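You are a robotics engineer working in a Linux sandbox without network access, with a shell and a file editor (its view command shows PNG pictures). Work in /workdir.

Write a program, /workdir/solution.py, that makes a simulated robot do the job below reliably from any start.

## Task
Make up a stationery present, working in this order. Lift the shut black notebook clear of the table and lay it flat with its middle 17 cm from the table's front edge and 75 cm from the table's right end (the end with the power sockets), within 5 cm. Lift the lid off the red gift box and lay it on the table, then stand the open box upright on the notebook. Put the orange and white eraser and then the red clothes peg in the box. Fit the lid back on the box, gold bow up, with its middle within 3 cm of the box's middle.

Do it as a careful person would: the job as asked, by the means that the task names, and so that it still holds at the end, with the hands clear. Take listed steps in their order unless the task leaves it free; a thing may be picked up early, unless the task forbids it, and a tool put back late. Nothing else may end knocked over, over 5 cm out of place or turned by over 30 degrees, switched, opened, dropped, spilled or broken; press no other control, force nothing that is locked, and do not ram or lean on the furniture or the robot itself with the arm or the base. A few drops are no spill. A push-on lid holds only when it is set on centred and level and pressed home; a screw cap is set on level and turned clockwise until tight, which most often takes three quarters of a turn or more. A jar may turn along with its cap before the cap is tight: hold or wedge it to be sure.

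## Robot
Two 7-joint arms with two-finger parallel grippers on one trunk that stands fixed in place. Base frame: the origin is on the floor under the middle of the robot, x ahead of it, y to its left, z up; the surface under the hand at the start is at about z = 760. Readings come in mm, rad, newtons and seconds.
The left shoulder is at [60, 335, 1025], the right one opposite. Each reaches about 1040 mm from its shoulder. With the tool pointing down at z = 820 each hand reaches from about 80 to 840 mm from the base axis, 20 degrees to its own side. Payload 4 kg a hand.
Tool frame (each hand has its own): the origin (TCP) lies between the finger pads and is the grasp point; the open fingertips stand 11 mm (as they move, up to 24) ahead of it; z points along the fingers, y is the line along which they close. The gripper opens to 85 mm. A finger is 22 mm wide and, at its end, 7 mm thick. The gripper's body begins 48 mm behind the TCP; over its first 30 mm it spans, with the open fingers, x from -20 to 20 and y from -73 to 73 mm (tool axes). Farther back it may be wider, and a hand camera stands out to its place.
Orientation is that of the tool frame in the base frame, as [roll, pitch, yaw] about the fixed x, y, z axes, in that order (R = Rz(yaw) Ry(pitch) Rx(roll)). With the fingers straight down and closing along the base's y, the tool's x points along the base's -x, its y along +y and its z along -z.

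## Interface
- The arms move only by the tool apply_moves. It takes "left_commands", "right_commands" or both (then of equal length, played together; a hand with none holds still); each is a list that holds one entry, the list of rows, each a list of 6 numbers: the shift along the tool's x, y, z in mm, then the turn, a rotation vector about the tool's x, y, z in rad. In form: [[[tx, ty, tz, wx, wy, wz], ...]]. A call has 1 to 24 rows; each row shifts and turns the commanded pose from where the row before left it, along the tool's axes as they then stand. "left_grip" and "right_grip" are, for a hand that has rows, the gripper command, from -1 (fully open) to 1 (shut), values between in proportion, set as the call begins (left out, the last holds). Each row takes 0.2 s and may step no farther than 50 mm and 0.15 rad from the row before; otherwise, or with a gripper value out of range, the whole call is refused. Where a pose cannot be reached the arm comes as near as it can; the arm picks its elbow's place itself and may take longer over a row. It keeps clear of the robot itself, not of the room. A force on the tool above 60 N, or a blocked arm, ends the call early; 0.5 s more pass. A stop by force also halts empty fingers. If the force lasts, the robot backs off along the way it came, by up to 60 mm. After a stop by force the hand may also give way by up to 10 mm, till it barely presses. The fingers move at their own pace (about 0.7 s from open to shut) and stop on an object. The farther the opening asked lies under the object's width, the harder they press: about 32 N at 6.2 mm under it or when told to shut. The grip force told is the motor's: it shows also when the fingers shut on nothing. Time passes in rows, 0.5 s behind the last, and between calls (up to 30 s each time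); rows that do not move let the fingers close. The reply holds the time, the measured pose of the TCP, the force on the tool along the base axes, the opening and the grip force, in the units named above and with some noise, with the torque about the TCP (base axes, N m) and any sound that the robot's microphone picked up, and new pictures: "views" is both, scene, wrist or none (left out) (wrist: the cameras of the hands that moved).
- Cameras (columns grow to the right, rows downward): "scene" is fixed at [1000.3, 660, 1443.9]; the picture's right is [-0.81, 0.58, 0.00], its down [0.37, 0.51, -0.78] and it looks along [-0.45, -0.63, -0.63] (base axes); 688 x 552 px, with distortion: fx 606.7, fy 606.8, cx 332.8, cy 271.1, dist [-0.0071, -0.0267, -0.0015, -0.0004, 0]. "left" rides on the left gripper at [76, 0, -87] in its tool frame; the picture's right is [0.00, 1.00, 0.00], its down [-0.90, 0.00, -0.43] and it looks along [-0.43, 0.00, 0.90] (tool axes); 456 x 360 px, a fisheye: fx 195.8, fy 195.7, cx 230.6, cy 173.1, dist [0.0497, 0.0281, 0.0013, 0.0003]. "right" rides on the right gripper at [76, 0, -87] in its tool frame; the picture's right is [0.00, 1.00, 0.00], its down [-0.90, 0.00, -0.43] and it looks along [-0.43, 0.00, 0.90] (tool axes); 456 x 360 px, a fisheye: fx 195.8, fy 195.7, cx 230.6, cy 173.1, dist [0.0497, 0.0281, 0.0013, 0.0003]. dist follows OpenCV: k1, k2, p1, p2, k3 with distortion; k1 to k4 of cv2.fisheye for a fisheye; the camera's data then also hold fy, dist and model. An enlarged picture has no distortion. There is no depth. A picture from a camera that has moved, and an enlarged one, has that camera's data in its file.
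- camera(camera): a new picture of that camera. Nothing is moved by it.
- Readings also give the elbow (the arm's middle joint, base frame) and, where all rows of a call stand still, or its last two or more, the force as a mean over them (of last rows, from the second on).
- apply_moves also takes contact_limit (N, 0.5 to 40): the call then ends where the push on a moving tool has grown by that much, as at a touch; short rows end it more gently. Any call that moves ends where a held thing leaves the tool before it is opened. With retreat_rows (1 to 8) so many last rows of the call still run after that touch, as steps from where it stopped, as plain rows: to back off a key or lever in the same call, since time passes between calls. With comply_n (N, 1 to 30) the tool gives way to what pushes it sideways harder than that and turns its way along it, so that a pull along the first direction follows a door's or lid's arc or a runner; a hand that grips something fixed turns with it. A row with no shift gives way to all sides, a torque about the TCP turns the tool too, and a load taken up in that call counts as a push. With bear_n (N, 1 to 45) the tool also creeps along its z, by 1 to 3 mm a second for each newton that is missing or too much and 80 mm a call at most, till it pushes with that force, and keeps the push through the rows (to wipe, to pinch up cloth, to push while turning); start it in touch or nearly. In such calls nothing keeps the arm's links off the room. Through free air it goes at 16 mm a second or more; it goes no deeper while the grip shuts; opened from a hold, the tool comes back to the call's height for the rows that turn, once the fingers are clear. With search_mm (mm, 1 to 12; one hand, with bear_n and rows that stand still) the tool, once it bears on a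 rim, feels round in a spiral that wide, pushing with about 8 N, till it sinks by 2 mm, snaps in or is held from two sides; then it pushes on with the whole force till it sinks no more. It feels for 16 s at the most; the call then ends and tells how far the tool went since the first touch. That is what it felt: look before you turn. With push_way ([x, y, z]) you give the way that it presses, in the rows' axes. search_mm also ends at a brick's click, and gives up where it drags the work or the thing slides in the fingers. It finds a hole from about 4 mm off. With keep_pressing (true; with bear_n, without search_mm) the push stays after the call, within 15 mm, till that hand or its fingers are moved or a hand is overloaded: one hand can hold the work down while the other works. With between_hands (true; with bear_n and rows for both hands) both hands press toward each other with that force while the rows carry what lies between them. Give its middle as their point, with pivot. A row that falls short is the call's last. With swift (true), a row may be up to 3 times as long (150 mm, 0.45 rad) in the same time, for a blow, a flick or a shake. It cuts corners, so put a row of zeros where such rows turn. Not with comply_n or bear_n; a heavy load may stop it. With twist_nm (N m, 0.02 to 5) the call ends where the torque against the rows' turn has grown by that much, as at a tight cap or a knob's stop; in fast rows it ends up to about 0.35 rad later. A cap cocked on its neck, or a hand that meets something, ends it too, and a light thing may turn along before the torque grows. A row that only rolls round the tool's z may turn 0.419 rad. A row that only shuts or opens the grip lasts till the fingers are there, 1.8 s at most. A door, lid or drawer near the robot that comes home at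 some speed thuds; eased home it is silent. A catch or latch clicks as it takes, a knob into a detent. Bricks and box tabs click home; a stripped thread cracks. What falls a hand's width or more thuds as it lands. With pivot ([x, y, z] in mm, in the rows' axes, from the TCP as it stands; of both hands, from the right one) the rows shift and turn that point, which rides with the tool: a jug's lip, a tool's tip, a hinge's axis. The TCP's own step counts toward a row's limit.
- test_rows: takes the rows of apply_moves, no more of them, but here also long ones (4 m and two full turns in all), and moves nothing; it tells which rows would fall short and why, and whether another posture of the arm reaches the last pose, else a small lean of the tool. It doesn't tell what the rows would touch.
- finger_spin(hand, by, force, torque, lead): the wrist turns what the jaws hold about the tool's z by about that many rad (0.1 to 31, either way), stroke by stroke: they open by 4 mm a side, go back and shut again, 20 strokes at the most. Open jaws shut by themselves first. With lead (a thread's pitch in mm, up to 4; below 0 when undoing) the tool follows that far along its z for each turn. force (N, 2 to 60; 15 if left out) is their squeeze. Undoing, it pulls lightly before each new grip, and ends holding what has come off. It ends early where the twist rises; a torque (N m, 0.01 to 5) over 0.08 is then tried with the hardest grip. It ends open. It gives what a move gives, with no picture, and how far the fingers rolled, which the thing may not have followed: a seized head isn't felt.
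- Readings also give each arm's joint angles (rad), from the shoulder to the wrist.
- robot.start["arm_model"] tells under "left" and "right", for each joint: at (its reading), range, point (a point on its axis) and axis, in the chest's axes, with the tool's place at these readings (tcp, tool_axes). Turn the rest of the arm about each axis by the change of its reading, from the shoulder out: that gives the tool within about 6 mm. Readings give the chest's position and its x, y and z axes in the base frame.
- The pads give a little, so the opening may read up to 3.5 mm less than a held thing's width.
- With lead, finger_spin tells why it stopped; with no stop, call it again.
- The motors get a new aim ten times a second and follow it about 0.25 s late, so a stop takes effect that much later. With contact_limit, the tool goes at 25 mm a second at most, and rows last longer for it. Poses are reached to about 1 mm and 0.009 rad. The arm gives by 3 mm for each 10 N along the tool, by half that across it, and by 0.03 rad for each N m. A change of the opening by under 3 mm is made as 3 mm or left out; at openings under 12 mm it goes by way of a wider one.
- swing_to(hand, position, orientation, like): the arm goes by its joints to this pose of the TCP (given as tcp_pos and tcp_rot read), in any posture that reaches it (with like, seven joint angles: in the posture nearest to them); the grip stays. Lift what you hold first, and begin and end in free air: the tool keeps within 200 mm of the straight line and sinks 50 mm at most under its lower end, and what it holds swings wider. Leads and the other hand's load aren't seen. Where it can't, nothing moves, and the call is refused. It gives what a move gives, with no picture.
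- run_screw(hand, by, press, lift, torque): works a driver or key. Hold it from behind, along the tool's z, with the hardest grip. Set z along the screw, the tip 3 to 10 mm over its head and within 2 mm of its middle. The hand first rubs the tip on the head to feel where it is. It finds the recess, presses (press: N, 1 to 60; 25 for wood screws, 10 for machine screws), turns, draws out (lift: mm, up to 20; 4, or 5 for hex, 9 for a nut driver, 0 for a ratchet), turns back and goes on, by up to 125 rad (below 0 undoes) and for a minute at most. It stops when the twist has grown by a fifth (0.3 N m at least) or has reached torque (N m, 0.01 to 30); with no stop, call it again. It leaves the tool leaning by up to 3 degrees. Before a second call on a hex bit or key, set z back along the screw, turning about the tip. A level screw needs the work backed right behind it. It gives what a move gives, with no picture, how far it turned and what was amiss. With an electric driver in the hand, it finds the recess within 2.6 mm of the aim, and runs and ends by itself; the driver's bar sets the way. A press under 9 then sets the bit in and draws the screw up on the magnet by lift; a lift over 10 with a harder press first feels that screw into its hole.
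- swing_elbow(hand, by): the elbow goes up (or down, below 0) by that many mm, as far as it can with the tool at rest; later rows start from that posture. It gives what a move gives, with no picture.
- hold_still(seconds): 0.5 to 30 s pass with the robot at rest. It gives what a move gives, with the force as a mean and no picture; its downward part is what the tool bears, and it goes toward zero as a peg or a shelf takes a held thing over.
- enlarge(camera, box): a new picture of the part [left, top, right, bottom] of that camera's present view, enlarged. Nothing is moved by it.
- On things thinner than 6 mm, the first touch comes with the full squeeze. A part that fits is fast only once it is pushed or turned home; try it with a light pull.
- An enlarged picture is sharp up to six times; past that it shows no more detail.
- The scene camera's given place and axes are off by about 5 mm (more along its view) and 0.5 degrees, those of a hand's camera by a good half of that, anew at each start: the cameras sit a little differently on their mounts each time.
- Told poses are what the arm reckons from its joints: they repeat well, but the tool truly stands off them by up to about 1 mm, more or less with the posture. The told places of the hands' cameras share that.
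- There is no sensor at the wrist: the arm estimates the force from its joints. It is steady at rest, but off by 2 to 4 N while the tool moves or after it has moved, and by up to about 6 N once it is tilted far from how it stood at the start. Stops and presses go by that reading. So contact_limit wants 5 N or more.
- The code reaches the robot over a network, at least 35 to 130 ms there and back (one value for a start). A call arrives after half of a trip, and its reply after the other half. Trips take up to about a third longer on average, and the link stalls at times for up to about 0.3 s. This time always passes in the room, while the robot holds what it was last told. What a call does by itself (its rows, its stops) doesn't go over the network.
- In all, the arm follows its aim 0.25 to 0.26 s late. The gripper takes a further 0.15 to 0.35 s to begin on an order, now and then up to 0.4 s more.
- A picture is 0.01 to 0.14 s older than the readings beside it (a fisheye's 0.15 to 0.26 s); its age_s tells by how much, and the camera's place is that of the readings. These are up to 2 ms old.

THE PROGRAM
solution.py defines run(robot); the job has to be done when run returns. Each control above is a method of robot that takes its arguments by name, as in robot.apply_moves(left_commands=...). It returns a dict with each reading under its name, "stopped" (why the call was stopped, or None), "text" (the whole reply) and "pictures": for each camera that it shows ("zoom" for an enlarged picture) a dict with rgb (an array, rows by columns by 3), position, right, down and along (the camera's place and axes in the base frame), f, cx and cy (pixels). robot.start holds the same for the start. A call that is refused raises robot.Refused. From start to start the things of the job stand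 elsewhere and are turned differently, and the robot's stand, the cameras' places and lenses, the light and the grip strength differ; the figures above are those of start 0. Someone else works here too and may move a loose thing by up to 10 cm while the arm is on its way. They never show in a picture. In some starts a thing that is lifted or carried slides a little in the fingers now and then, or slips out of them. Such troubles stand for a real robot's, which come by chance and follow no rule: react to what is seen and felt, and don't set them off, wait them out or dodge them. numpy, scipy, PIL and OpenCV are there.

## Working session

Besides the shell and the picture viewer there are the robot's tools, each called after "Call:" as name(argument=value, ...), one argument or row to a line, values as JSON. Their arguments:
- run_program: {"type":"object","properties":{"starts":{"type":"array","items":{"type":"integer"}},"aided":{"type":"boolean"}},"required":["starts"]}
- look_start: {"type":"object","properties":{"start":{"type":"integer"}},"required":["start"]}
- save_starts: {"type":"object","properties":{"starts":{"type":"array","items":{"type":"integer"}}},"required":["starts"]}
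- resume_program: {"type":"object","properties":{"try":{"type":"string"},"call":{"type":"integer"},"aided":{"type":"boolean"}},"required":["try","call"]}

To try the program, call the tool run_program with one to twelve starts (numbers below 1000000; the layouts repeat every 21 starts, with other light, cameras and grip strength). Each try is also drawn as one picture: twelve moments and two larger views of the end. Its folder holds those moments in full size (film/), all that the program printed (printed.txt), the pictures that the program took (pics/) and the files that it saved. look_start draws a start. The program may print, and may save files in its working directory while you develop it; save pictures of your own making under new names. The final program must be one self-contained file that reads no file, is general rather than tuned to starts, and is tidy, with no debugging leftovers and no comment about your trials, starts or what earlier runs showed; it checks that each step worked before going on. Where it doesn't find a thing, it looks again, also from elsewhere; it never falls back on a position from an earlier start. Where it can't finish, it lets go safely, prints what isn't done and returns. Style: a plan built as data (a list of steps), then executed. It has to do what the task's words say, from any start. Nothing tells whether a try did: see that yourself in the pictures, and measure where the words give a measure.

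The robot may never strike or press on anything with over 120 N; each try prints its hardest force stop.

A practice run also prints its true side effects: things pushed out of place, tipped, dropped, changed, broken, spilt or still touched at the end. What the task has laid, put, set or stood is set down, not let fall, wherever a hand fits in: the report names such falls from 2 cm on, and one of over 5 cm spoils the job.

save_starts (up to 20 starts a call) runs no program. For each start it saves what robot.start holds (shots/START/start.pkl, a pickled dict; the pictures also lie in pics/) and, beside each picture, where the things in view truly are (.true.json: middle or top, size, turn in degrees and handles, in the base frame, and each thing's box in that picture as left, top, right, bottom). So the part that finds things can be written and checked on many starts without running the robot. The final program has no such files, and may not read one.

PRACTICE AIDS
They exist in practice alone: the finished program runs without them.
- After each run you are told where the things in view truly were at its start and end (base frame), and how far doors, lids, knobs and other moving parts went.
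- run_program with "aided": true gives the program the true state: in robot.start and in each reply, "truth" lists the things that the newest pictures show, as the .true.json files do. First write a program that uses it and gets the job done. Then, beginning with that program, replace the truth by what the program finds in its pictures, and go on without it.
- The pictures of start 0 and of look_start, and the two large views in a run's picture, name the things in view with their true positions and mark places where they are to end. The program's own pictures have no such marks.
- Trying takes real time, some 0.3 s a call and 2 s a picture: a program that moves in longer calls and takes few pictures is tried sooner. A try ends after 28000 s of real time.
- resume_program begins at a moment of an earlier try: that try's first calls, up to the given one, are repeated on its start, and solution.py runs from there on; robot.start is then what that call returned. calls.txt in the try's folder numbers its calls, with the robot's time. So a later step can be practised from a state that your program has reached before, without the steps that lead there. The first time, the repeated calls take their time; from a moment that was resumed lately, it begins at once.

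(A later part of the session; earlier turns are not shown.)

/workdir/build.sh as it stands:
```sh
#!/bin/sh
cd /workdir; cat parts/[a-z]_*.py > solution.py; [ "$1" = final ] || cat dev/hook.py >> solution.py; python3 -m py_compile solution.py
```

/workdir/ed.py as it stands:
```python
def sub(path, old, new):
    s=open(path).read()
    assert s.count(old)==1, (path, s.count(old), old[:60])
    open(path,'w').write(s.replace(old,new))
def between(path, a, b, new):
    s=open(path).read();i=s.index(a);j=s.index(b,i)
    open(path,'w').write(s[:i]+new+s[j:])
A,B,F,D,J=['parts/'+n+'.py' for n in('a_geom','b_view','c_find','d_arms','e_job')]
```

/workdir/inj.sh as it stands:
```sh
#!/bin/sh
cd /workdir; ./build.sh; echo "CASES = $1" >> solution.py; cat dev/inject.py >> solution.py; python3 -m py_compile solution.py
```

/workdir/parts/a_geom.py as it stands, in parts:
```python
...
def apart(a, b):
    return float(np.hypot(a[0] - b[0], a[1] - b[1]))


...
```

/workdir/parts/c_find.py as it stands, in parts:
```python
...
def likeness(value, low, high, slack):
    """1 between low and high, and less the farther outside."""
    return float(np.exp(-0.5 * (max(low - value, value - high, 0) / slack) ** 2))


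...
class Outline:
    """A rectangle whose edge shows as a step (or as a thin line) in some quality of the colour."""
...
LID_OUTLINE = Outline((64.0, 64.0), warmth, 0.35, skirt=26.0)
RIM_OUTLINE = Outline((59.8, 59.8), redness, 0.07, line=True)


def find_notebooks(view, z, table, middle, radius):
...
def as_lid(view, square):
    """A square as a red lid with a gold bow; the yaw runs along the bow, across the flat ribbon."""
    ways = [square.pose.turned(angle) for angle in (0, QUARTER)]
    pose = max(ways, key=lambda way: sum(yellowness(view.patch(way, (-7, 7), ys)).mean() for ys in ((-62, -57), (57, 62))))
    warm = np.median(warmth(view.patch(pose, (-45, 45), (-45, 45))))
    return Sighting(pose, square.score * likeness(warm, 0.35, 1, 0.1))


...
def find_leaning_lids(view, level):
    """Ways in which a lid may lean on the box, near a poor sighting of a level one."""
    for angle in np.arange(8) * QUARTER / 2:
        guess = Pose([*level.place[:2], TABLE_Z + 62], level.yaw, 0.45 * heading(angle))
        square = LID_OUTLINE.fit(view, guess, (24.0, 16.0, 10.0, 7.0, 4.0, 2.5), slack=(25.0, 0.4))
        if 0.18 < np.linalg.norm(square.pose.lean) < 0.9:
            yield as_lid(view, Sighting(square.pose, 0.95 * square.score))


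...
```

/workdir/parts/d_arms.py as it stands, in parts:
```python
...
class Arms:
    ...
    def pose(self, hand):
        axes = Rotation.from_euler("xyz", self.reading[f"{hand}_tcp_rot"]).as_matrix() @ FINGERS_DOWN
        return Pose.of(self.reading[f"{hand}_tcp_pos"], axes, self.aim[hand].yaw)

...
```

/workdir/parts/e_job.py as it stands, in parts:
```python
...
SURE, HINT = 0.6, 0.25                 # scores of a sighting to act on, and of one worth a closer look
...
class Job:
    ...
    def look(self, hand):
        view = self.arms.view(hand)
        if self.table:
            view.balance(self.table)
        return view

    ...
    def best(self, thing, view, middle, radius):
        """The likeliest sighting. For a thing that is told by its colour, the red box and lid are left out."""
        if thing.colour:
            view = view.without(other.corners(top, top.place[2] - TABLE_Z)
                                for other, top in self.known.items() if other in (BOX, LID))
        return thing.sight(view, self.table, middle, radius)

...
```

```bash
cd /workdir; cat parts/e_job.py
```

```text
# ---------------------------------------------------------------- the job

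GOAL = np.array([170.0, 750.0, 0.0])   # the notebook's middle, from the front edge and the right end
SURE, HINT = 0.6, 0.25                 # scores of a sighting to act on, and of one worth a closer look
KNOT = np.array([0.0, 0.0, 14.5])      # the middle of the bow above the lid's top
BOW_TWIST = 0.1                        # the bow stands a little askew on the lid
BOX_INSIDE, BOX_FLOOR = 58.0, 4.0
LID_INSIDE = 62.3

# Poses of a hand, as x, y and its yaw toward its own side, from which the table is looked over.
LOOKOUTS = [("right", 420, -650, np.pi), ("right", 500, -500, QUARTER), ("right", 500, -240, QUARTER),
            ("left", 500, 130, QUARTER), ("left", 500, 400, QUARTER)]
MORE_LOOKOUTS = [("right", 520, -80, QUARTER), ("left", 520, 260, QUARTER), ("right", 520, -370, QUARTER),
                 ("left", 520, 560, QUARTER), ("right", 480, -760, QUARTER), ("right", 520, -200, np.pi),
                 ("left", 520, 200, np.pi), ("right", 380, -200, np.pi), ("left", 380, 200, np.pi)]

# Fitting the lid: how far the inside of its low corner stands outside the box's corner (both ways) and
# above the rim, its slope, and the length of a row. The corner is hooked over and then levelled.
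HOOK_START = (5.0, 5.0, 12.0, 0.125)
HOOK_PATH = [((5.0, 5.0, -11.0, 0.125), 4.0), ((-2.0, 5.0, -11.0, 0.125), 2.0), ((-2.0, -2.0, -11.0, 0.125), 2.0),
             ((-3.0, -3.0, -11.0, 0.125), 1.0), ((-4.5, -4.5, -11.0, 0.0), 1.5), ((-3.5, -3.5, -30.0, 0.0), 4.0)]


def require(condition, complaint):
    if not condition:
        raise Trouble(complaint)


def cheapest(choices, complaint):
    """The item of the lowest cost among (cost, item) pairs."""
    choices = list(choices)
    require(choices, complaint)
    return min(choices, key=lambda choice: choice[0])[1]


def hover(pose, grasp):
    """Where the hand waits over a thing before it comes down to this grasp."""
    top = pose.axes[:, 2]
    return grasp.shifted(top / top[2] * max(TRAVEL_Z - grasp.place[2], 55.0))


@dataclass(frozen=True)
class EdgeHold:
    """The notebook between the fingertips of both hands, by its short or by its long edges."""
    book: Pose      # its yaw runs from the right hand to the left
    half: float     # from the middle to the edges that are held
    angle: float    # from the notebook's length to that yaw
    opening = 60.0
    lean = 0.2
    approach = 13.0  # the gap beside the edges while the fingers come down
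    force = 16.0

    def hands(self, book, gap):
        """Both hands' poses with this gap to the edges, leaning outward, their cameras toward the right."""
        along, reach = heading(book.yaw), fingertip_reach(self.opening)
        span = self.half + gap + 11 * np.cos(self.lean) + reach * np.sin(self.lean)
        rise = 1.5 - NOTEBOOK.height + reach * np.cos(self.lean) + 11 * np.sin(self.lean)
        return {hand: Pose(book.place + side * span * along + rise * UP, book.yaw + (side - 1) * np.pi,
                           side * self.lean * along) for hand, side in SIDE.items()}


class Job:
    """What is known of the table and the things on it, and the skills that the plan calls on."""

    def __init__(self, robot):
        self.arms = Arms(robot)
        self.errors = (Trouble, robot.Refused)
        self.table = None
        self.known = {}   # thing: its pose when last seen
        self.taken = {}   # hand: what it holds, with that thing's pose and its own at the taking
        self.packed = {}  # thing in the box: its place in the box's axes
        self.lifted = set()

    # ------------------------------------------------------------ looking

    def make_way_for(self, hand):
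        self.arms.park(next(other for other in SIDE if other != hand))

    def hand_for(self, thing, place):
        if SIDE[thing.hand] * place[1] > -230:
            return thing.hand
        return next(other for other in SIDE if other != thing.hand)

    def look(self, hand):
        view = self.arms.view(hand)
        if self.table:
            view.balance(self.table)
        return view

    def look_out(self, hand, x, y, yaw):
        self.make_way_for(hand)
        self.arms.travel(hand, Pose([x, y, 1030], SIDE[hand] * yaw), opening=85)
        return self.look(hand)

    def look_at(self, hand, place, yaw=QUARTER, distance=190.0):
        pose = viewpoint(hand, place, SIDE[hand] * yaw, distance)
        require(pose, "that place is out of reach")
        self.make_way_for(hand)
        self.arms.travel(hand, pose, opening=None if hand in self.taken else 60)
        return self.look(hand)

    def best(self, thing, view, middle, radius):
        """The likeliest sighting. For a thing that is told by its colour, the red box and lid are left out."""
        if thing.colour:
            view = view.without(other.corners(top, top.place[2] - TABLE_Z)
                                for other, top in self.known.items() if other in (BOX, LID))
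        return thing.sight(view, self.table, middle, radius)

    def leads(self, thing):
        """Places worth a close look: where the thing was, then what shows from one lookout after another."""
        last = self.known.pop(thing, None)
        if last:
            yield last.place
        near = last.place if last else shoulder(thing.hand)
        for lookouts in (LOOKOUTS, MORE_LOOKOUTS):
            for lookout in sorted(lookouts, key=lambda spot: apart(spot[1:3], near)):
                view = self.look_out(*lookout)
                sighting = self.best(thing, view, view.origin, 350)
                if sighting.score > HINT:
                    yield sighting.pose.place

    def locate(self, thing):
        """The thing's pose, as seen just now from close above."""
        for place in self.leads(thing):
            for yaw in (QUARTER, QUARTER, np.pi, np.pi):
                hand = self.hand_for(thing, place)
                if not viewpoint(hand, place, SIDE[hand] * yaw, 190.0):
                    break
                sighting = self.best(thing, self.look_at(hand, place, yaw), place, 120)
                if sighting.score > SURE and apart(sighting.pose.place, place) < 20:
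                    self.known[thing] = sighting.pose
                    return sighting.pose
                if sighting.score > HINT:
                    place = sighting.pose.place
                elif yaw == np.pi:
                    break
        raise Trouble(f"the {thing.name} is nowhere to be seen")

    def confirm(self, thing, hand, pose):
        """Look from where the hand stands whether the thing still lies as it did."""
        sighting = self.best(thing, self.look(hand), pose.place, 110)
        if sighting.score > SURE and apart(sighting.pose.place, pose.place) > 7:
            self.known[thing] = sighting.pose
            raise Trouble(f"the {thing.name} has moved")

    def clearance(self, pose, opening, but):
        """The least gap between a hand at this pose and the known things, but for some."""
        points = hand_points(pose, opening)
        return min((thing.gaps(top, points).min() for thing, top in self.known.items() if thing not in but), default=np.inf)

    def free_spot(self, hand, thing, wish, half):
        """A place near a wished one with bare table all round it, and off the small things' ways to the box."""
        view = self.look_at(hand, np.array([*wish[:2], TABLE_Z]), distance=330.0)
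        points, colours, seen = view.plan(TABLE_Z, 330, 3.0, wish)
        taken = np.where(seen, ~plain(blurred(colours, 0.7)), 0.05).astype(np.float32)
        crowding = sum(weight * cv2.blur(taken, (int(2 * reach / 3),) * 2, borderType=cv2.BORDER_REPLICATE)
                       for reach, weight in ((half + 12, 10.0), (half + 45, 1.0)))
        cost = crowding + np.linalg.norm(points[..., :2] - wish[:2], axis=2) / 8000
        cost[~self.table.holds(points, half + 20) | (np.linalg.norm(points - shoulder(hand), axis=2) > 700)] = np.inf
        goal = self.table.corner.outer(GOAL)
        cost[np.linalg.norm(points - goal, axis=2) < half + 130] = np.inf
        for other, top in self.known.items():
            if other is not thing:
                cost[other.gaps(top, points) < half + 35] = np.inf
            if other is not thing and other.colour:
                way = np.linspace(top.place, goal, 20)
                cost += 0.1 * (np.linalg.norm(points[..., None, :] - way, axis=-1).min(axis=-1) < half + 25)
        return points[np.unravel_index(cost.argmin(), cost.shape)]

    def survey(self):
        """Find the table's edges, and roughly where the things are."""
        for hand, side in SIDE.items():
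            self.arms.swing(hand, Pose([400, 330 * side, 1050], side * QUARTER))
        views = [self.look_out(*lookout) for lookout in LOOKOUTS]
        self.table = find_table(views)
        for lookout in MORE_LOOKOUTS:
            if not self.table:
                views.append(self.look_out(*lookout))
                self.table = find_table(views)
        require(self.table, "the table's edges are not to be seen")
        for view in views:
            view.balance(self.table)
        for thing in (NOTEBOOK, LID, ERASER, PEG):
            sighting = max((self.best(thing, view, view.origin, 330) for view in views), key=lambda s: s.score)
            if sighting.score > HINT:
                self.known[thing] = sighting.pose

    def calibrate(self, thing):
        """Work out how the camera sits on its hand, from looks at one thing with the hand turned three ways."""
        place = self.locate(thing).place
        hand = self.hand_for(thing, place)
        level = TABLE_Z + thing.height + min(thing.footings, key=lambda f: abs(f - thing.footing(self.known[thing])))
        rows, sides = [], []
        for yaw in (QUARTER, np.pi, 3 * QUARTER):
            sighting = self.best(thing, self.look_at(hand, place, yaw), place, 20)
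            require(sighting.score > SURE, f"the {thing.name} has moved")
            rows.append(np.hstack([self.arms.pose(hand).axes, -np.eye(3)[:, :2]]))
            sides.append(level * UP - sighting.pose.place)
        rows, sides = np.vstack(rows), np.concatenate(sides)
        solution = np.linalg.lstsq(rows, sides, rcond=None)[0]
        require(np.abs(rows @ solution - sides).max() < 4 and np.abs(solution[:3]).max() < 14, f"the {thing.name} has moved")
        self.arms.mount_error[hand] += solution[:3]
        self.known[thing] = Pose([*solution[3:], level], sighting.pose.yaw)

    # ------------------------------------------------------------ taking and setting down

    def take(self, hand, thing, pose, grasp, opening, widths):
        """Come down squarely on a thing, with a last look on the way, and grip it."""
        self.make_way_for(hand)
        self.arms.travel(hand, hover(pose, grasp), opening)
        self.confirm(thing, hand, pose)
        require(self.arms.feel({hand: grasp}, 6.0, 6.0, leeway=6.0), f"the fingers met something on their way to the {thing.name}")
        width = self.arms.grip(hand, 0)
        require(widths[0] < width < widths[1], f"the fingers did not close on the {thing.name}")
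        self.taken[hand] = (thing, pose, self.arms.aim[hand])
        self.lifted.add(thing)

    def carry(self, hand, target, step=25.0):
        width = self.arms.opening(hand)
        self.arms.go({hand: target}, step)
        require(self.arms.opening(hand) > 0.5 * width, "what was held has slipped out")

    def set_down(self, hand, z, spread, sag=20.0):
        """Lower what is held until it rests and let go: at hand height z, or up to sag higher if it has slid."""
        require(self.arms.lower(hand, z - 6, 6 + sag), "something is in the way of setting it down")
        self.let_go(hand, spread)

    def let_go(self, hand, spread):
        self.arms.grip(hand, self.arms.opening(hand) + spread)
        thing, pose, grasp = self.taken.pop(hand)
        self.known[thing] = pose.carried(grasp, self.arms.aim[hand])
        self.arms.rise(hand, z=max(TRAVEL_Z, self.arms.aim[hand].place[2] + 45))

    def recover(self):
        """Put back whatever is still held, and raise the hands."""
        arms = self.arms
        for hand, (thing, pose, origin) in list(self.taken.items()):
            with suppress(*self.errors):
                if arms.opening(hand) > 1:
                    height = max(TRAVEL_Z + 15, arms.aim[hand].place[2])
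                    arms.move({hand: arms.aim[hand].at_height(height)}, 10.0)
                    arms.move({hand: origin.at_height(height)}, 25.0)
                    arms.feel({hand: origin.shifted(-3 * UP)}, 6.0, 6.0, leeway=10.0)
            with suppress(*self.errors):
                self.let_go(hand, 14)
            self.known[thing] = self.known.get(thing, pose).at_height(pose.place[2])
        self.taken.clear()
        for hand in SIDE:
            with suppress(*self.errors):
                if arms.aim[hand].place[2] < TRAVEL_Z - 3:
                    if arms.opening(hand) < 30:
                        arms.grip(hand, arms.opening(hand) + 8)
                    arms.move({hand: arms.aim[hand].at_height(TRAVEL_Z)}, 15.0)

    # ------------------------------------------------------------ the notebook

    def holds_for(self, book):
        """The ways in which both hands can take the notebook at this pose between them, the best first."""
        holds = [EdgeHold(book.turned(QUARTER + wrap(book.yaw + angle - QUARTER, np.pi) - book.yaw), half, angle)
                 for angle, half in ((0.0, 75.0), (QUARTER, 55.0))]
        return [hold for hold in holds if abs(hold.book.yaw - QUARTER) < 0.9 and self.is_free(hold, hold.book)]

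    def is_free(self, hold, book):
        return all(reachable(hand, pose, pose.at_height(TRAVEL_Z)) and self.clearance(pose, hold.opening, [NOTEBOOK]) > 6
                   for gap in (0.0, hold.approach) for hand, pose in hold.hands(book, gap).items())

    def slide_notebook(self, book):
        """Draw the notebook under two fingertips to the nearest place where both hands can get at its edges."""
        arms, corner = self.arms, self.table.corner
        hand = self.hand_for(NOTEBOOK, book.place)
        spots = [corner.outer([depth, GOAL[1] - back, NOTEBOOK.height]) for depth in (95, 125) for back in range(0, 260, 25)]
        end = cheapest(((apart(spot, book.place), spot) for spot in spots
                        if all(self.holds_for(Pose(spot + (0, shift, 0), book.yaw)) for shift in (-25, 15))),
                       "there is no place at which both hands reach the notebook")
        yaw = min(windings(hand, book.yaw + QUARTER, np.pi), key=lambda y: abs(y - SIDE[hand] * 2.0))
        touch = Pose([*book.place[:2], TABLE_Z + NOTEBOOK.height + fingertip_reach(66)], yaw)
        self.make_way_for(hand)
        arms.travel(hand, touch, opening=66)
        arms.lower(hand, touch.place[2] - 9, 13.0)
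        require(-8 < arms.pose(hand).place[2] - touch.place[2] < 4, "the fingertips did not come down on the notebook")
< truncated lines 283-333 >
...({hand: arms.aim[hand].shifted(side * (7 - gap) * heading(book.yaw)) for hand, side in SIDE.items()}, 3.0)
            self.known[NOTEBOOK] = book.turned(-hold.angle).at_height(TABLE_Z + NOTEBOOK.height)
        arms.rise(*SIDE)

    def notebook_is_laid(self):
        book = self.locate(NOTEBOOK)
        return apart(self.table.corner.inner(book.place), GOAL) < 43 and abs(NOTEBOOK.footing(book)) < 6

    # ------------------------------------------------------------ the lid and the box

    def take_lid(self, lid):
        """Grip the bow, with the hand leaning along it so that the arm reaches farther across the table."""
        hand = self.hand_for(LID, lid.place)
        choices = []
        for yaw, pitch, roll in product(windings(hand, lid.yaw + BOW_TWIST, np.pi), (0.35, 0.22, 0.1, 0.0, -0.15, -0.3),
                                        (0.0, -0.12, 0.12, -0.24, 0.24)):
            frame = Pose(KNOT, yaw - lid.yaw, slanted(yaw - lid.yaw, pitch, roll))
            grasp = Pose(frame.outer(14 * UP), frame.yaw, frame.lean).carried(Pose(0 * UP), lid)
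            if reachable(hand, grasp, hover(lid, grasp)) and self.clearance(grasp, 45, [LID]) > 3:
                choices.append((abs(yaw - SIDE[hand] * QUARTER) + 20 * abs(grasp.lean @ heading(yaw)[:2] - 0.22)
                                + 100 * abs(roll), grasp))
        grasp = cheapest(choices, "the lid's bow cannot be reached")
        self.take(hand, LID, lid, grasp, 45, (12, 26))
        return hand, grasp, lid.turned(grasp.yaw - lid.yaw - wrap(grasp.yaw - lid.yaw, np.pi))

    def lay_lid_aside(self):
        lid = self.settled(LID)
        hand = self.hand_for(LID, lid.place)
        spot = self.free_spot(hand, LID, lid.place + (-40, 200 * SIDE[hand], 0), 65)
        hand, grasp, lid = self.take_lid(lid)
        self.known.setdefault(BOX, Pose(lid.place - 2 * UP, lid.yaw))
        laid = Pose(spot + LID.height * UP, SIDE[hand] * QUARTER)
        target = grasp.carried(lid, laid)
        height = grasp.place[2] + self.known[BOX].place[2] + 20 - LID.corners(lid, LID.height)[:, 2].min()
        self.carry(hand, grasp.at_height(height), 8.0)
        self.carry(hand, target.at_height(height))
        self.set_down(hand, target.place[2], 22)

    def settled(self, thing):
        """The thing's pose, taken as level on the nearest footing if it is close to that."""
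        pose = self.locate(thing)
        footing = min(thing.footings, key=lambda f: abs(f - thing.footing(pose)))
        if abs(footing - thing.footing(pose)) < 4 and np.linalg.norm(pose.lean) < 0.1:
            self.known[thing] = Pose([*pose.place[:2], TABLE_Z + footing + thing.height], pose.yaw)
        return self.known[thing]

    def rests(self, thing, footing):
        return abs(thing.footing(self.settled(thing)) - footing) < 0.1 and not self.known[thing].lean.any()

    def lid_is_aside(self):
        return self.rests(LID, 0.0)

    def stand_box(self):
        """Pinch a wall of the open box and stand the box on the notebook."""
        box = self.settled(BOX)
        book = self.known[NOTEBOOK]
        hand = self.hand_for(BOX, box.place)
        stood = Pose([*book.place[:2], TABLE_Z + NOTEBOOK.height + BOX.height], box.yaw + wrap(book.yaw - box.yaw, QUARTER))
        choices = []
        for yaw, wall, lean in product(windings(hand, box.yaw, QUARTER), (-1, 1), (0.0, 0.15, -0.15, 0.3, -0.3)):
            frame = Pose(box.place, yaw, box.lean)
            grasp = Pose(frame.outer([0, wall * (BOX_INSIDE + 1.3), -3]), yaw, box.lean + slanted(yaw, lean, 0.0))
            target = grasp.carried(box, stood)
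            if (reachable(hand, grasp, grasp.at_height(TRAVEL_Z), target, target.at_height(TRAVEL_Z))
                    and self.clearance(grasp, 30, [BOX, NOTEBOOK]) > 5):
                choices.append((abs(yaw - SIDE[hand] * QUARTER) + 2 * abs(lean) + apart(target.place, shoulder(hand)) / 500,
                                (grasp, target)))
        grasp, target = cheapest(choices, "no wall of the box can be reached")
        self.take(hand, BOX, box, grasp, 30, (0.7, 7))
        height = target.place[2] + 30
        self.carry(hand, grasp.at_height(height), 8.0)
        self.carry(hand, target.at_height(height), 20.0)
        self.set_down(hand, target.place[2], 24, sag=28.0)

    def box_is_stood(self):
        return self.rests(BOX, NOTEBOOK.height) and apart(self.known[BOX].place, self.known[NOTEBOOK].place) < 18

    # ------------------------------------------------------------ the small things

    def plan_grasp(self, thing, pose, skews):
        """The plainest grip on a small thing that is in reach and clear of the others: hand, pose and opening.

        skews are the angles by which the hand may be turned from square across the thing.
        """
        back, front, half, _ = thing.blocks[0]
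        body = pose.outer(list(product(np.linspace(back, front, 25), np.linspace(-half, half, 7), [0])))
        ground = TABLE_Z + NOTEBOOK.height * (NOTEBOOK.gaps(self.known[NOTEBOOK], body.mean(axis=0)) < 0)
        ways = [(abs(pitch) + 6 * abs(roll) + 0.6 * abs(np.sin(2 * skew)) + abs(along) / 40 + (20 - gap) / 100
                 + 0.2 * max(0.0, -np.cos(yaw - self.table.corner.yaw)) + 0.02 * abs(yaw - SIDE[hand] * QUARTER)
                 + 0.5 * (hand != self.hand_for(thing, pose.place)), hand, yaw, along, pitch, roll, gap)
                for hand, skew in product(SIDE, skews) for yaw, along, pitch, roll, gap in product(
                    windings(hand, pose.yaw + skew, np.pi), (0, -14, 14) if abs(skew) < 0.5 else (0,),
                    np.arange(-6, 7) * 0.1, (0.0, -0.12, 0.12), (20, 11))]
        for _, hand, yaw, along, pitch, roll, gap in sorted(ways):
            frame = Pose(pose.outer([5 + along, 0, 0]), yaw)
            local = frame.inner(body)
            between = local[np.abs(local[:, 0]) < 14, 1]
            width, opening = np.ptp(between), min(np.ptp(between) + gap, 85.0)
            frame = Pose(frame.outer([0, between.min() + width / 2, 0]), yaw, slanted(yaw, pitch, roll))
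            grasp = Pose(frame.outer((fingertip_reach(width) - 4) * UP), yaw, frame.lean)
            lowest = min(grasp.outer(finger_sections(w)[:, 0])[..., 2].min() for w in (width, opening))
            grasp = grasp.shifted((ground + 0.3 - lowest) * UP)
            if (abs(roll) * width < 4 and reachable(hand, grasp, grasp.at_height(TRAVEL_Z))
                    and self.clearance(grasp, opening, [thing]) > 2.5):
                return hand, grasp, opening
        return None

    def shift_aside(self, thing, pose):
        """Take a small thing in whatever way it can be got at, and lay it in the open."""
        way = self.plan_grasp(thing, pose, np.linspace(-QUARTER, QUARTER, 13)[1:])
        require(way, f"there is no room for the fingers at the {thing.name}")
        hand, grasp, opening = way
        spot = self.free_spot(hand, thing, pose.place + (0, 60 * SIDE[hand], 0), 45)
        self.take(hand, thing, pose, grasp, opening, (5, 78))
        target = Pose([*spot[:2], grasp.place[2]], grasp.yaw, grasp.lean)
        self.carry(hand, grasp.at_height(TRAVEL_Z), 15.0)
        self.carry(hand, target.at_height(TRAVEL_Z))
        self.set_down(hand, target.place[2], 12)

    def plan_drop(self, hand, box, opening):
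        """The hand's pose in the box: across a diagonal, toward the corner that is farthest from what lies there."""
        choices = []
        for yaw, side, offset, lean in product(windings(hand, box.yaw + QUARTER / 2, QUARTER), (-1, 1),
                                               (21, 17, 13, 8, 0), (0.14, 0.07, 0.0, -0.1)):
            corner = side * heading(yaw + QUARTER)
            spot = box.place + offset * corner - (BOX.height - BOX_FLOOR - 6) * UP
            frame = Pose(spot, yaw, -lean * corner)
            pose = Pose(frame.outer((fingertip_reach(opening) - 4) * UP), yaw, frame.lean)
            if reachable(hand, pose, pose.at_height(TRAVEL_Z + 10)):
                local = box.inner(hand_points(pose, opening))
                if np.abs(local[local[:, 2] < 3, :2]).max() < BOX_INSIDE - 4:
                    others = [box.outer(place) for place in self.packed.values()] or [box.place + (20, -20, 0)]
                    room = min(apart(spot, other) for other in others)
                    choices.append((0.1 * abs(yaw - self.arms.aim[hand].yaw) + 3 * abs(lean) - room, pose))
        return cheapest(choices, "the inside of the box cannot be reached")

    def pack(self, thing):
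        arms = self.arms
        if thing in self.lifted and self.is_packed(thing):
            return
        for _ in range(3):
            pose = self.locate(thing)
            way = self.plan_grasp(thing, pose, (0.0, -0.25, 0.25))
            if way:
                break
            self.shift_aside(thing, pose)
        require(way, f"the {thing.name} cannot be gripped across")
        hand, grasp, opening = way
        self.take(hand, thing, pose, grasp, opening, (5, 29))
        self.carry(hand, grasp.at_height(TRAVEL_Z), 15.0)
        box = self.known[BOX]
        self.carry(hand, viewpoint(hand, box.place, SIDE[hand] * QUARTER, 175.0))
        sighting = self.best(BOX, self.look(hand), box.place, 110)
        require(sighting.score > SURE, "the box is no longer there")
        box = Pose([*sighting.pose.place[:2], box.place[2]], box.yaw + wrap(sighting.pose.yaw - box.yaw, QUARTER))
        drop = self.plan_drop(hand, box, arms.opening(hand) + 8)
        self.carry(hand, drop.at_height(TRAVEL_Z + 10))
        self.set_down(hand, drop.place[2], 8)

    def is_packed(self, thing):
        """Whether the thing's colour shows on the box's floor, from one side or another."""
        box = self.settled(BOX)
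        hand = self.hand_for(BOX, box.place)
        for yaw in (QUARTER, np.pi):
            view = self.look_at(hand, box.place, yaw)
            points, colours, seen = view.plan(box.place[2] - BOX.height + BOX_FLOOR + thing.height, 90, 1.0, box.place)
            local = box.inner(points)
            shown = thing.colour(blurred(colours, 1.0), 0.12) & seen & (np.abs(local[..., :2]).max(axis=2) < BOX_INSIDE)
            if shown.sum() > 220:
                self.packed[thing] = local[shown].mean(axis=0)
                self.known.pop(thing, None)
                return True
        return False

    # ------------------------------------------------------------ closing the box

    def lid_in_hand(self, hand, expected):
        """The held lid's pose as the hand's camera sees it."""
        sighting = LID_OUTLINE.fit(self.look(hand), expected, (12.0, 7.0, 4.0, 2.5), slack=(3.0, 0.06))
        require(sighting.score > SURE, "the lid is not in the hand as it should be")
        return sighting.pose

    def fit_lid(self):
        arms, box = self.arms, self.known[BOX]
        hand, grasp, lid = self.take_lid(self.settled(LID))
        box = box.turned(SIDE[hand] * QUARTER + wrap(box.yaw, QUARTER) - box.yaw)
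        way = np.sign(box.inner(shoulder(hand))) * (1, 1, 0)

        def hooked(out_x, out_y, rise, slope):
            frame = Pose(box.outer(way * (BOX_INSIDE + 2.5 + np.array([out_x, out_y, 0])) + rise * UP), box.yaw,
                         slope * (box.axes @ way))
            return Pose(frame.outer(LID.height * UP - LID_INSIDE * way), frame.yaw, frame.lean)

        def held_at(pose):
            return grasp.carried(lid, pose)

        behind = Pose(box.outer([150, 0, LID.height + 22]), box.yaw)
        self.carry(hand, grasp.at_height(held_at(behind).place[2]), 15.0)
        self.carry(hand, held_at(behind))
        view = self.look(hand)
        view.cover(LID.corners(behind, LID.height), margin=8)
        sighting = RIM_OUTLINE.fit(view, box, slack=(1.0, 0.005))
        require(sighting.score > SURE, "the box is no longer there")
        box = Pose([*sighting.pose.place[:2], box.place[2]], sighting.pose.yaw)

        self.carry(hand, held_at(hooked(*HOOK_START)).shifted(8 * UP), 20.0)
        lid, grasp = self.lid_in_hand(hand, lid.carried(grasp, arms.pose(hand))), arms.pose(hand)
        self.carry(hand, held_at(hooked(*HOOK_START)), 8.0)
        for waypoint, step in HOOK_PATH[:-1]:
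            require(arms.feel({hand: held_at(hooked(*waypoint))}, step, 7.0), "the lid caught on the rim")
        waypoint, step = HOOK_PATH[-1]
        arms.feel({hand: held_at(hooked(*waypoint))}, step, 12.0, leeway=10.0)
        require(lid.carried(grasp, arms.pose(hand)).place[2] < box.place[2] + 8, "the lid did not go home")
        self.let_go(hand, 22)

    def lid_is_fitted(self):
        return self.rests(LID, NOTEBOOK.height + 36.0) and apart(self.known[LID].place, self.known[BOX].place) < 20

    def clear_hands(self):
        for hand in SIDE:
            self.arms.park(hand)


# ---------------------------------------------------------------- the plan

@dataclass(frozen=True)
class Step:
    name: str
    act: callable
    check: callable = None
    needs: tuple = ()   # earlier steps whose results are looked at, and put right, before another try
    tries: int = 5


LID_ASIDE = Step("lay the lid on the table", Job.lay_lid_aside, Job.lid_is_aside)
BOX_STOOD = Step("stand the box on the notebook", Job.stand_box, Job.box_is_stood)
PLAN = [
    Step("find the table", Job.survey, tries=2),
    Step("find the gift box", partial(Job.calibrate, thing=LID)),
    Step("find the notebook", partial(Job.calibrate, thing=NOTEBOOK)),
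    Step("lift the notebook and lay it at its place", Job.lay_notebook, Job.notebook_is_laid),
    LID_ASIDE,
    BOX_STOOD,
    Step("put the eraser in the box", partial(Job.pack, thing=ERASER), partial(Job.is_packed, thing=ERASER), (BOX_STOOD,)),
    Step("put the peg in the box", partial(Job.pack, thing=PEG), partial(Job.is_packed, thing=PEG), (BOX_STOOD,)),
    Step("fit the lid on the box", Job.fit_lid, Job.lid_is_fitted, (LID_ASIDE, BOX_STOOD)),
    Step("take the hands clear", Job.clear_hands),
]


def succeeds(job, name, action):
    """Run an act or a check. After trouble the hands are made free again."""
    try:
        return action is None or action(job) in (None, True)
    except job.errors as error:
        print(f"{name}: {error}")
        job.recover()
        return False


def attempt(job, step):
    """Try a step until its check bears it out. Returns whether it did."""
    for again in range(step.tries):
        if again and not all(succeeds(job, need.name, need.check) or attempt(job, need) for need in step.needs):
            return False
        if succeeds(job, step.name, step.act) and succeeds(job, step.name, step.check):
            return True
    return False


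def run(robot):
    job = Job(robot)
    for index, step in enumerate(PLAN):
        if not attempt(job, step):
            succeeds(job, PLAN[-1].name, PLAN[-1].act)
            print("Not done: " + "; ".join(left.name for left in PLAN[index:-1] or PLAN[-1:]) + ".")
            return
    print("The present is made up.")
```

```bash
cd /workdir; sed -n 278,338p parts/e_job.py; cat t11.py; cat dev/hook.py
```

```text
        touch = Pose([*book.place[:2], TABLE_Z + NOTEBOOK.height + fingertip_reach(66)], yaw)
        self.make_way_for(hand)
        arms.travel(hand, touch, opening=66)
        arms.lower(hand, touch.place[2] - 9, 13.0)
        require(-8 < arms.pose(hand).place[2] - touch.place[2] < 4, "the fingertips did not come down on the notebook")
        first = arms.aim[hand]
        last = Pose([*end[:2], first.place[2]], first.yaw)
        bend = first.toward(last, 0.25)
        bend = bend.shifted(heading(corner.yaw) * ((last.place - bend.place) @ heading(corner.yaw)))
        path = [first] * 5 + line(first, bend, row_count(first, bend, 12)) + line(bend, last, row_count(bend, last, 12))
        arms.follow({hand: path}, bear_n=14, keep_pressing=True)
        self.known[NOTEBOOK] = book.carried(first, arms.pose(hand).at_height(first.place[2]))
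        arms.move({hand: arms.aim[hand].shifted(35 * UP)}, 10.0)
        arms.rise(hand)

    def lay_notebook(self):
        """Lift the notebook between the fingertips of both hands and lay it at its place."""
        arms, corner = self.arms, self.table.corner
        for _ in range(4):
            seen = self.locate(NOTEBOOK)
            book = Pose(seen.place, seen.yaw).at_height(TABLE_Z + NOTEBOOK.height)
            holds = self.holds_for(book)
            if holds:
                break
            self.slide_notebook(book)
        require(holds, "the notebook will not slide to where both hands reach it")
        hold, book = holds[0], holds[0].book
        goals = [(np.hypot(x, y), Pose(corner.outer(GOAL + (x, y, NOTEBOOK.height)), corner.yaw + QUARTER))
                 for x, y in product(range(-36, 37, 12), repeat=2) if np.hypot(x, y) < 37]
        goal = cheapest(((cost, pose) for cost, pose in goals if self.is_free(hold, pose)), "the notebook's place is not free")

        arms.rise(*SIDE)
        arms.go({hand: pose.at_height(TRAVEL_Z) for hand, pose in hold.hands(book, hold.approach).items()}, opening=hold.opening)
        require(arms.feel(hold.hands(book, hold.approach), 8.0, 7.0), "the fingers met something beside the notebook")
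        arms.move(hold.hands(book, hold.approach), 2.0, rest=3)
        unloaded = arms.force("left") - arms.force("right")

        def squeeze():
            return (arms.force("left") - arms.force("right") - unloaded) @ heading(book.yaw) / 2

        gap = hold.approach
        try:
            while gap > -16 and squeeze() < hold.force - 2:
                gap = min(gap, 0.0) - max(1.5, 0.45 * (hold.force - squeeze()))
                arms.move(hold.hands(book, gap), 2.0, rest=3)
            for end, step in ((book.shifted(55 * UP), 8.0), (goal.shifted(55 * UP), 12.0), (goal, 6.0)):
                require(squeeze() > hold.force / 2, "the notebook is not between the hands")
                path = [hold.hands(pose, gap) for pose in line(book, end, row_count(book, end, step)) + [end] * 3]
                book = end
                stopped = arms.follow({hand: [poses[hand] for poses in path] for hand in SIDE})
                require(not stopped, stopped)
        finally:
            lift = arms.aim["left"].place[2] - hold.hands(goal, 0.0)["left"].place[2]
            if lift > 3:
                arms.move({hand: arms.aim[hand].shifted(-lift * UP) for hand in SIDE}, 6.0, contact_limit=10)
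            arms.move({hand: arms.aim[hand].shifted(side * (7 - gap) * heading(book.yaw)) for hand, side in SIDE.items()}, 3.0)
            self.known[NOTEBOOK] = book.turned(-hold.angle).at_height(TABLE_Z + NOTEBOOK.height)
        arms.rise(*SIDE)

    def notebook_is_laid(self):
        book = self.locate(NOTEBOOK)
from tv import *
import time
tb=S.Table(S.Pose([300,-900,760]));tb2=S.Table(S.Pose([420,-800,760]))
for d in sorted(glob.glob('runs/'+sys.argv[1])):
    k=0;sc=[];er=[]
    for n,h,v,T in views(d):
        t=T.get('box lid')
        if not t or h!='left':continue
        c=np.array(t['centre'])
        if S.apart(c,v.origin)>70 or not 150<v.origin[2]-c[2]<260:continue
        if t['tilt']>10:
            k+=1
            if k>4:continue
        v.balance(tb2);t0=time.time();s=S.LID.sight(v,tb,c*1.0,120)
        if s.pose is None:print(d[5:],n,'none');continue
        e=s.pose.place-c;ye=np.degrees(S.wrap(s.pose.yaw-np.radians(t['yaw']),np.pi));tl=np.degrees(np.linalg.norm(s.pose.lean))
        if t['tilt']>10 or tl>5 or s.score<.7:print(d[5:],n,'%.2f'%s.score,np.round(e,1),'yaw %.0f tilt %.0f/%d %.1fs'%(ye,tl,t['tilt'],time.time()-t0))
        else:sc.append(s.score);er.append(e)
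    if sc:print(d[5:],'level',len(sc),'min %.2f'%min(sc),np.abs(np.array(er)-[0,0,2]).max(axis=0).round(1))


# ---- development hook
import pickle as _pk, traceback as _tb
_run, _attempt = run, attempt
_LOG = open('log.txt', 'w'); _VIEWS = []
def _log(*a): print(*a, file=_LOG, flush=True)
_NAMES = {'notebook': 'notebook', 'gift box': 'gift box', 'lid': 'box lid', 'eraser': 'eraser', 'clothes peg': 'clothes peg'}
class _Spy:
    def __init__(s, r): s.r = r; s.start = r.start; s.Refused = r.Refused; s.n = 0; s.truth = {}; s.note(r.start)
    def note(s, rep):
        for t in rep.get('truth', []):
            if t['name'] in _NAMES.values():
                o = s.truth.get(t['name'])
                if o is None or np.abs(np.array(o['centre']) - t['centre']).max() > 1.5 or abs(o['yaw'] - t['yaw']) > 1 or abs(o['tilt'] - t['tilt']) > 1:
                    _log('      TRUE', t['name'], t['centre'], t['yaw'], t['tilt'], t['foot_top_z']); s.truth[t['name']] = t
    def __getattr__(s, name):
        def call(**k):
            rep = getattr(s.r, name)(**k); s.n += 1
            hs = [h for h in SIDE if h + '_commands' in k or k.get('hand') == h]
            if hs:
                _log('  %3d t%.0f' % (s.n, rep['time']), name[:5], {a: round(b, 2) for a, b in k.items() if isinstance(b, (int, float))},
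                     *['%s %s F%s w%.1f' % (h[0], np.round(rep[h + '_tcp_pos']).astype(int), np.round(rep[h + '_ft_force']).astype(int), rep[h + '_width']) for h in hs],
                     (rep['stopped'] or '')[:70], *[l[:160] for l in rep['text'].split('\n') if l and not l.startswith(('left', 'right', 'time', 'chest', 'stopped')) and 'pic' not in l])
            else: _log('  %3d' % s.n, name, k)
            s.note(rep)
            return rep
        return call
def attempt(job, step):
    _log('==', step.name); ok = _attempt(job, step); _log('== ->', ok, {h: np.round(e, 1) for h, e in job.arms.mount_error.items()}, job.table and np.round([*job.table.corner.place, job.table.corner.yaw * 57.3], 1)); return ok
_best, _fit, _view, _rec = Job.best, Outline.fit, Arms.view, Job.recover
def _fmt(s): return '%.2f' % s.score + (' %s yaw %.1f lean %s' % (np.round(s.pose.place, 1), np.degrees(s.pose.yaw), np.round(np.degrees(s.pose.lean), 1)) if s.pose else '')
def best(self, thing, view, middle, radius):
    s = _best(self, thing, view, middle, radius); _log('    see', thing.name, _fmt(s)); return s
def fit(self, view, guess, *a, **k):
    s = _fit(self, view, guess, *a, **k)
    if a or k: _log('    fit', _fmt(Sighting(guess, 0)), '->', _fmt(s))
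    return s
def recover(self):
    _log('!! recover', _tb.format_exc().strip().split('\n')[-1].replace('<run_path>.Trouble: ','')); _rec(self)
def view(self, hand):
    v = _view(self, hand); _VIEWS.append((self.robot.n, hand, {**v.__dict__, 'rgb': v.rgb.astype(np.uint8), 'open': v.open.copy()}, dict(self.robot.truth))); return v
Job.best, Outline.fit, Arms.view, Job.recover = best, fit, view, recover
def run(robot):
    spy = _Spy(robot)
    try: _run(spy)
    finally:
        _pk.dump(_VIEWS, open('views.pkl', 'wb')); print('calls', spy.n)
```

```bash
cd /workdir; python3 - <<'E'
from ed import *
sub(F,"likeness(warm, 0.35, 1, 0.1))","likeness(warm, 0.2, 1, 0.06))")
sub(J,'''        """Look from where the hand stands whether the thing still lies as it did."""
        sighting = self.best(thing, self.look(hand), pose.place, 110)
        if sighting.score > SURE and apart(sighting.pose.place, pose.place) > 7:
''','''        """Look from where the hand stands whether the thing has been put down somewhere else."""
        sighting = self.best(thing, self.look(hand), pose.place, 110)
        if sighting.score > SURE and np.linalg.norm(sighting.pose.lean) < STEEP and apart(sighting.pose.place, pose.place) > 7:
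''')
sub(F,"if 0.18 < np.linalg.norm(square.pose.lean) < 0.9:","if STEEP < np.linalg.norm(square.pose.lean) < 0.9:")
sub(F,'''RIM_OUTLINE = Outline((59.8, 59.8), redness, 0.07, line=True)
''','''RIM_OUTLINE = Outline((59.8, 59.8), redness, 0.07, line=True)
STEEP = 0.18  # a thing that leans by more than this is propped up on something
''')
E
./build.sh; python3 t11.py '018_start[45][0-5]'; ./inj.sh "{43:('lay the lid',55),44:('lay the lid',75),50:('fit the lid',40),51:('fit the lid',80),42:('lay the lid',25)}"
```

```text
018_start42 81 0.81 [-0.   0.8  2.3] yaw 0 tilt 17/17 0.8s
018_start42 85 0.90 [19.  11.2 45.6] yaw 86 tilt 29/17 1.2s
018_start42 level 11 min 0.79 [2.8 3.  1.1]
018_start43 72 0.88 [-0.6 -0.3  2.7] yaw -0 tilt 30/30 0.7s
018_start43 74 0.94 [-0.7  0.   2.5] yaw -0 tilt 30/30 0.9s
018_start43 76 0.93 [-0.6 -0.5  2.2] yaw -0 tilt 29/30 0.8s
018_start43 78 0.92 [-0.3 -0.4  2.2] yaw -0 tilt 29/30 0.7s
018_start43 level 6 min 0.95 [4.2 4.1 4.2]
018_start44 79 0.87 [-0.1  0.9  3.5] yaw -0 tilt 31/32 0.6s
018_start44 81 0.88 [-0.3  1.1  2.9] yaw -0 tilt 31/32 1.0s
018_start44 83 0.91 [0.3 0.5 3.1] yaw -0 tilt 30/32 0.7s
018_start44 87 0.93 [-0.2  1.7  2.5] yaw -0 tilt 31/32 0.7s
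018_start44 level 6 min 0.89 [3.5 4.3 2.8]
018_start45 92 0.92 [-1.1  1.1  1.9] yaw 3 tilt 26/26 0.7s
018_start45 94 0.91 [-0.9  1.2  1.6] yaw 3 tilt 27/26 0.6s
018_start45 98 0.83 [-0.9  0.4  3.3] yaw 3 tilt 26/26 0.8s
018_start45 103 0.91 [0.9 1.2 2.1] yaw 4 tilt 27/26 0.6s
018_start45 level 10 min 0.90 [2.1 3.1 3.7]
018_start50 141 0.88 [-0.6  1.   2. ] yaw 0 tilt 37/37 0.8s
018_start50 143 0.80 [-0.4  1.2  2. ] yaw 0 tilt 36/37 1.1s
018_start50 145 0.81 [-0.7  0.8  2.6] yaw 0 tilt 36/37 1.0s
018_start50 155 0.83 [-0.4  0.9  1.6] yaw 0 tilt 36/37 0.8s
018_start50 level 9 min 0.88 [2.4 3.3 2.3]
018_start51 158 0.74 [0.2 0.4 3.3] yaw -1 tilt 36/37 1.0s
018_start51 160 0.66 [0.2 0.2 3.8] yaw -1 tilt 37/37 1.2s
018_start51 162 0.76 [0.2 0.3 3.4] yaw -1 tilt 36/37 0.7s
018_start51 170 0.73 [0.3 0.3 3.8] yaw -1 tilt 36/37 1.0s
018_start51 level 9 min 0.88 [3.2 3.6 5.2]
018_start54 level 10 min 0.93 [3.5 2.7 2. ]
```

Call:
run_program(
  starts=[42,43,44,50,51],
  aided=true,
)

```text
start 42: the program ran to its end; ended at 344 s after 171 calls; force stops 0; side effects: none; picture: runs/019_start42/film.png
truly, at the start (base frame, mm): notebook middle [565.0, -224.0, 766.0], turned 65.0 degrees; front strip top [540.0, -50.0, 760.0], turned -90.0 degrees; box lid middle [680.0, 100.0, 822.0], turned -90.0 degrees; craft table middle [845.0, -50.0, 380.0], turned -90.0 degrees; gift box middle [680.0, 100.0, 791.0], turned -90.0 degrees; eraser middle [721.0, -85.0, 766.0], turned -98.0 degrees; clothes peg middle [606.0, 444.0, 764.0], turned -144.0 degrees
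truly, at the end (base frame, mm): notebook middle [587.0, -114.0, 766.0], turned 90.0 degrees; box lid middle [594.0, -115.0, 835.0], turned -90.0 degrees; craft table middle [845.0, -50.0, 380.0], turned -90.0 degrees; gift box middle [593.0, -115.0, 804.0], turned -90.0 degrees; wrapped sweet middle [721.0, 601.0, 772.0], turned -99.0 degrees
truly, parts that move: red clothes peg leg turns from 0 (shut) to 15 (open) degrees: -0 at the start, -0 to -0 on the way, -0 at the end; glue gun trigger turns from 0 (shut) to 20 (open) degrees: -0 at the start, -0 to -0 on the way, -0 at the end; glue gun switch turns from -12 (shut) to 12 (open) degrees: 12 at the start, 12 to 12 on the way, 12 at the end
lay the lid on the table: injected
The present is made up.
calls 171

start 43: the program ran to its end; ended at 322 s after 163 calls; force stops 0; side effects: none; picture: runs/019_start43/film.png
truly, at the start (base frame, mm): notebook middle [465.0, -275.0, 766.0], turned 178.0 degrees; front strip top [490.0, -100.0, 760.0], turned -90.0 degrees; box lid middle [630.0, 50.0, 822.0], turned -90.0 degrees; craft table middle [795.0, -100.0, 380.0], turned -90.0 degrees; gift box middle [630.0, 50.0, 791.0], turned -90.0 degrees; eraser middle [709.0, -213.0, 766.0], turned 82.0 degrees; clothes peg middle [466.0, 144.0, 764.0], turned 47.0 degrees; red clothes peg leg middle [464.0, 151.0, 764.0], turned to -0.0 degrees (shut 0.0, open 15.0)
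truly, at the end (base frame, mm): notebook middle [542.0, -167.0, 766.0], turned -180.0 degrees; box lid middle [546.0, -171.0, 835.0], turned -90.0 degrees; craft table middle [795.0, -100.0, 380.0], turned -90.0 degrees; gift box middle [547.0, -171.0, 804.0], turned -90.0 degrees; wrapped sweet middle [671.0, 551.0, 772.0], turned -99.0 degrees; wrapped sweet middle [671.0, 629.0, 772.0], turned -84.0 degrees; wrapped sweet middle [707.0, 551.0, 772.0], turned -90.0 degrees; wrapped sweet middle [707.0, 629.0, 772.0], turned -93.0 degrees; sweet tray middle [725.0, 590.0, 774.0], turned -90.0 degrees; wrapped sweet middle [743.0, 551.0, 772.0], turned -88.0 degrees
truly, parts that move: red clothes peg leg turns from 0 (shut) to 15 (open) degrees: -0 at the start, -0 to -0 on the way, -0 at the end; glue gun trigger turns from 0 (shut) to 20 (open) degrees: -0 at the start, -0 to -0 on the way, -0 at the end; glue gun switch turns from -12 (shut) to 12 (open) degrees: 12 at the start, 12 to 12 on the way, 12 at the end; glue gun stand turns from 55 (shut) to 0 (open) degrees: -0 at the start, -0 to -0 on the way, -0 at the end
lay the lid on the table: injected
The present is made up.
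calls 163

start 44: the program ran to its end; ended at 355 s after 174 calls; force stops 0; side effects: none; picture: runs/019_start44/film.png
truly, at the start (base frame, mm): notebook middle [525.0, -372.0, 766.0], turned 114.0 degrees; front strip top [540.0, -50.0, 760.0], turned -90.0 degrees; box lid middle [680.0, 100.0, 822.0], turned -90.0 degrees; craft table middle [845.0, -50.0, 380.0], turned -90.0 degrees; gift box middle [680.0, 100.0, 791.0], turned -90.0 degrees; eraser middle [758.0, -190.0, 766.0], turned 65.0 degrees; clothes peg middle [447.0, 336.0, 764.0], turned -156.0 degrees; red clothes peg leg middle [446.0, 328.0, 764.0], turned to -0.0 degrees (shut 0.0, open 15.0)
truly, at the end (base frame, mm): notebook middle [587.0, -119.0, 766.0], turned 90.0 degrees; front strip top [540.0, -50.0, 760.0], turned -90.0 degrees; box lid middle [594.0, -120.0, 835.0], turned -90.0 degrees; craft table middle [845.0, -50.0, 380.0], turned -90.0 degrees; gift box middle [593.0, -120.0, 804.0], turned -90.0 degrees
truly, parts that move: red clothes peg leg turns from 0 (shut) to 15 (open) degrees: -0 at the start, -0 to -0 on the way, -0 at the end; glue gun switch turns from -12 (shut) to 12 (open) degrees: 12 at the start, 12 to 12 on the way, 12 at the end; glue gun trigger turns from 0 (shut) to 20 (open) degrees: -0 at the start, -0 to -0 on the way, -0 at the end; glue gun stand turns from 55 (shut) to 0 (open) degrees: -0 at the start, -0 to -0 on the way, -0 at the end
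lay the lid on the table: injected
The present is made up.
calls 174

start 50: the program ran to its end; ended at 375 s after 186 calls; force stops 0; side effects: none; picture: runs/019_start50/film.png
truly, at the start (base frame, mm): notebook middle [584.0, -195.0, 766.0], turned -47.0 degrees; front strip top [540.0, -50.0, 760.0], turned -90.0 degrees; box lid middle [680.0, 100.0, 822.0], turned -90.0 degrees; craft table middle [845.0, -50.0, 380.0], turned -90.0 degrees; gift box middle [680.0, 100.0, 791.0], turned -90.0 degrees; eraser middle [742.0, -122.0, 766.0], turned 41.0 degrees; clothes peg middle [558.0, 170.0, 764.0], turned 35.0 degrees; red clothes peg leg middle [557.0, 178.0, 764.0], turned to -0.0 degrees (shut 0.0, open 15.0)
truly, at the end (base frame, mm): notebook middle [588.0, -125.0, 766.0], turned -90.0 degrees; front strip top [540.0, -50.0, 760.0], turned -90.0 degrees; box lid middle [593.0, -128.0, 835.0], turned -90.0 degrees; craft table middle [845.0, -50.0, 380.0], turned -90.0 degrees; gift box middle [593.0, -128.0, 804.0], turned -90.0 degrees; wrapped sweet middle [721.0, 601.0, 772.0], turned -99.0 degrees
truly, parts that move: red clothes peg leg turns from 0 (shut) to 15 (open) degrees: -0 at the start, -0 to -0 on the way, -0 at the end; glue gun trigger turns from 0 (shut) to 20 (open) degrees: -0 at the start, -0 to -0 on the way, -0 at the end; glue gun stand turns from 55 (shut) to 0 (open) degrees: -0 at the start, -0 to -0 on the way, -0 at the end; glue gun switch turns from -12 (shut) to 12 (open) degrees: 12 at the start, 12 to 12 on the way, 12 at the end
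fit the lid on the box: injected
The present is made up.
calls 186

start 51: the program ran to its end; ended at 370 s after 182 calls; force stops 0; side effects: none; picture: runs/019_start51/film.png
truly, at the start (base frame, mm): notebook middle [472.0, -198.0, 766.0], turned 76.0 degrees; front strip top [490.0, -100.0, 760.0], turned -90.0 degrees; box lid middle [630.0, 50.0, 822.0], turned -90.0 degrees; craft table middle [795.0, -100.0, 380.0], turned -90.0 degrees; gift box middle [630.0, 50.0, 791.0], turned -90.0 degrees; eraser middle [638.0, -300.0, 766.0], turned 122.0 degrees; clothes peg middle [515.0, 316.0, 764.0], turned -99.0 degrees; red clothes peg leg middle [521.0, 312.0, 764.0], turned to -0.0 degrees (shut 0.0, open 15.0)
truly, at the end (base frame, mm): notebook middle [543.0, -176.0, 766.0], turned 90.0 degrees; box lid middle [548.0, -177.0, 835.0], turned -91.0 degrees; craft table middle [795.0, -100.0, 380.0], turned -90.0 degrees; gift box middle [548.0, -177.0, 804.0], turned -91.0 degrees; sweet tray middle [725.0, 590.0, 774.0], turned -90.0 degrees
truly, parts that move: red clothes peg leg turns from 0 (shut) to 15 (open) degrees: -0 at the start, -0 to -0 on the way, -0 at the end; glue gun trigger turns from 0 (shut) to 20 (open) degrees: -0 at the start, -0 to -0 on the way, -0 at the end; glue gun switch turns from -12 (shut) to 12 (open) degrees: 12 at the start, 12 to 12 on the way, 12 at the end; glue gun stand turns from 55 (shut) to 0 (open) degrees: -0 at the start, -0 to -0 on the way, -0 at the end
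fit the lid on the box: injected
The present is made up.
calls 182
```

```bash
cd /workdir; for s in 42 43 44 50 51; do echo "--- $s"; grep -A14 INJECT runs/019_start$s/log.txt | grep -E "TRUE|see|recover" | cut -c1-150 | head -6; grep -c recover runs/019_start$s/log.txt; done
```

```text
--- 42
!! recover injected
    see lid 0.88 [680.1 133.4 832.1] yaw 90.5 lean [ 0.3 16.7]
1
--- 43
!! recover injected
    see lid 0.89 [625.3 146.3 817.3] yaw 94.3 lean [-2.2 29.4]
1
--- 44
!! recover injected
    see lid 0.88 [673.6 197.  820.3] yaw 97.8 lean [-3.9 32.3]
1
--- 50
!! recover injected
    see lid 0.33 [576.8 -56.2 835.4] yaw 140.7 lean [-0.6  0.3]
1
--- 51
!! recover injected
    see lid 0.67 [542.1 -75.5 823.5] yaw 269.9 lean [-0.2 36.8]
1
```

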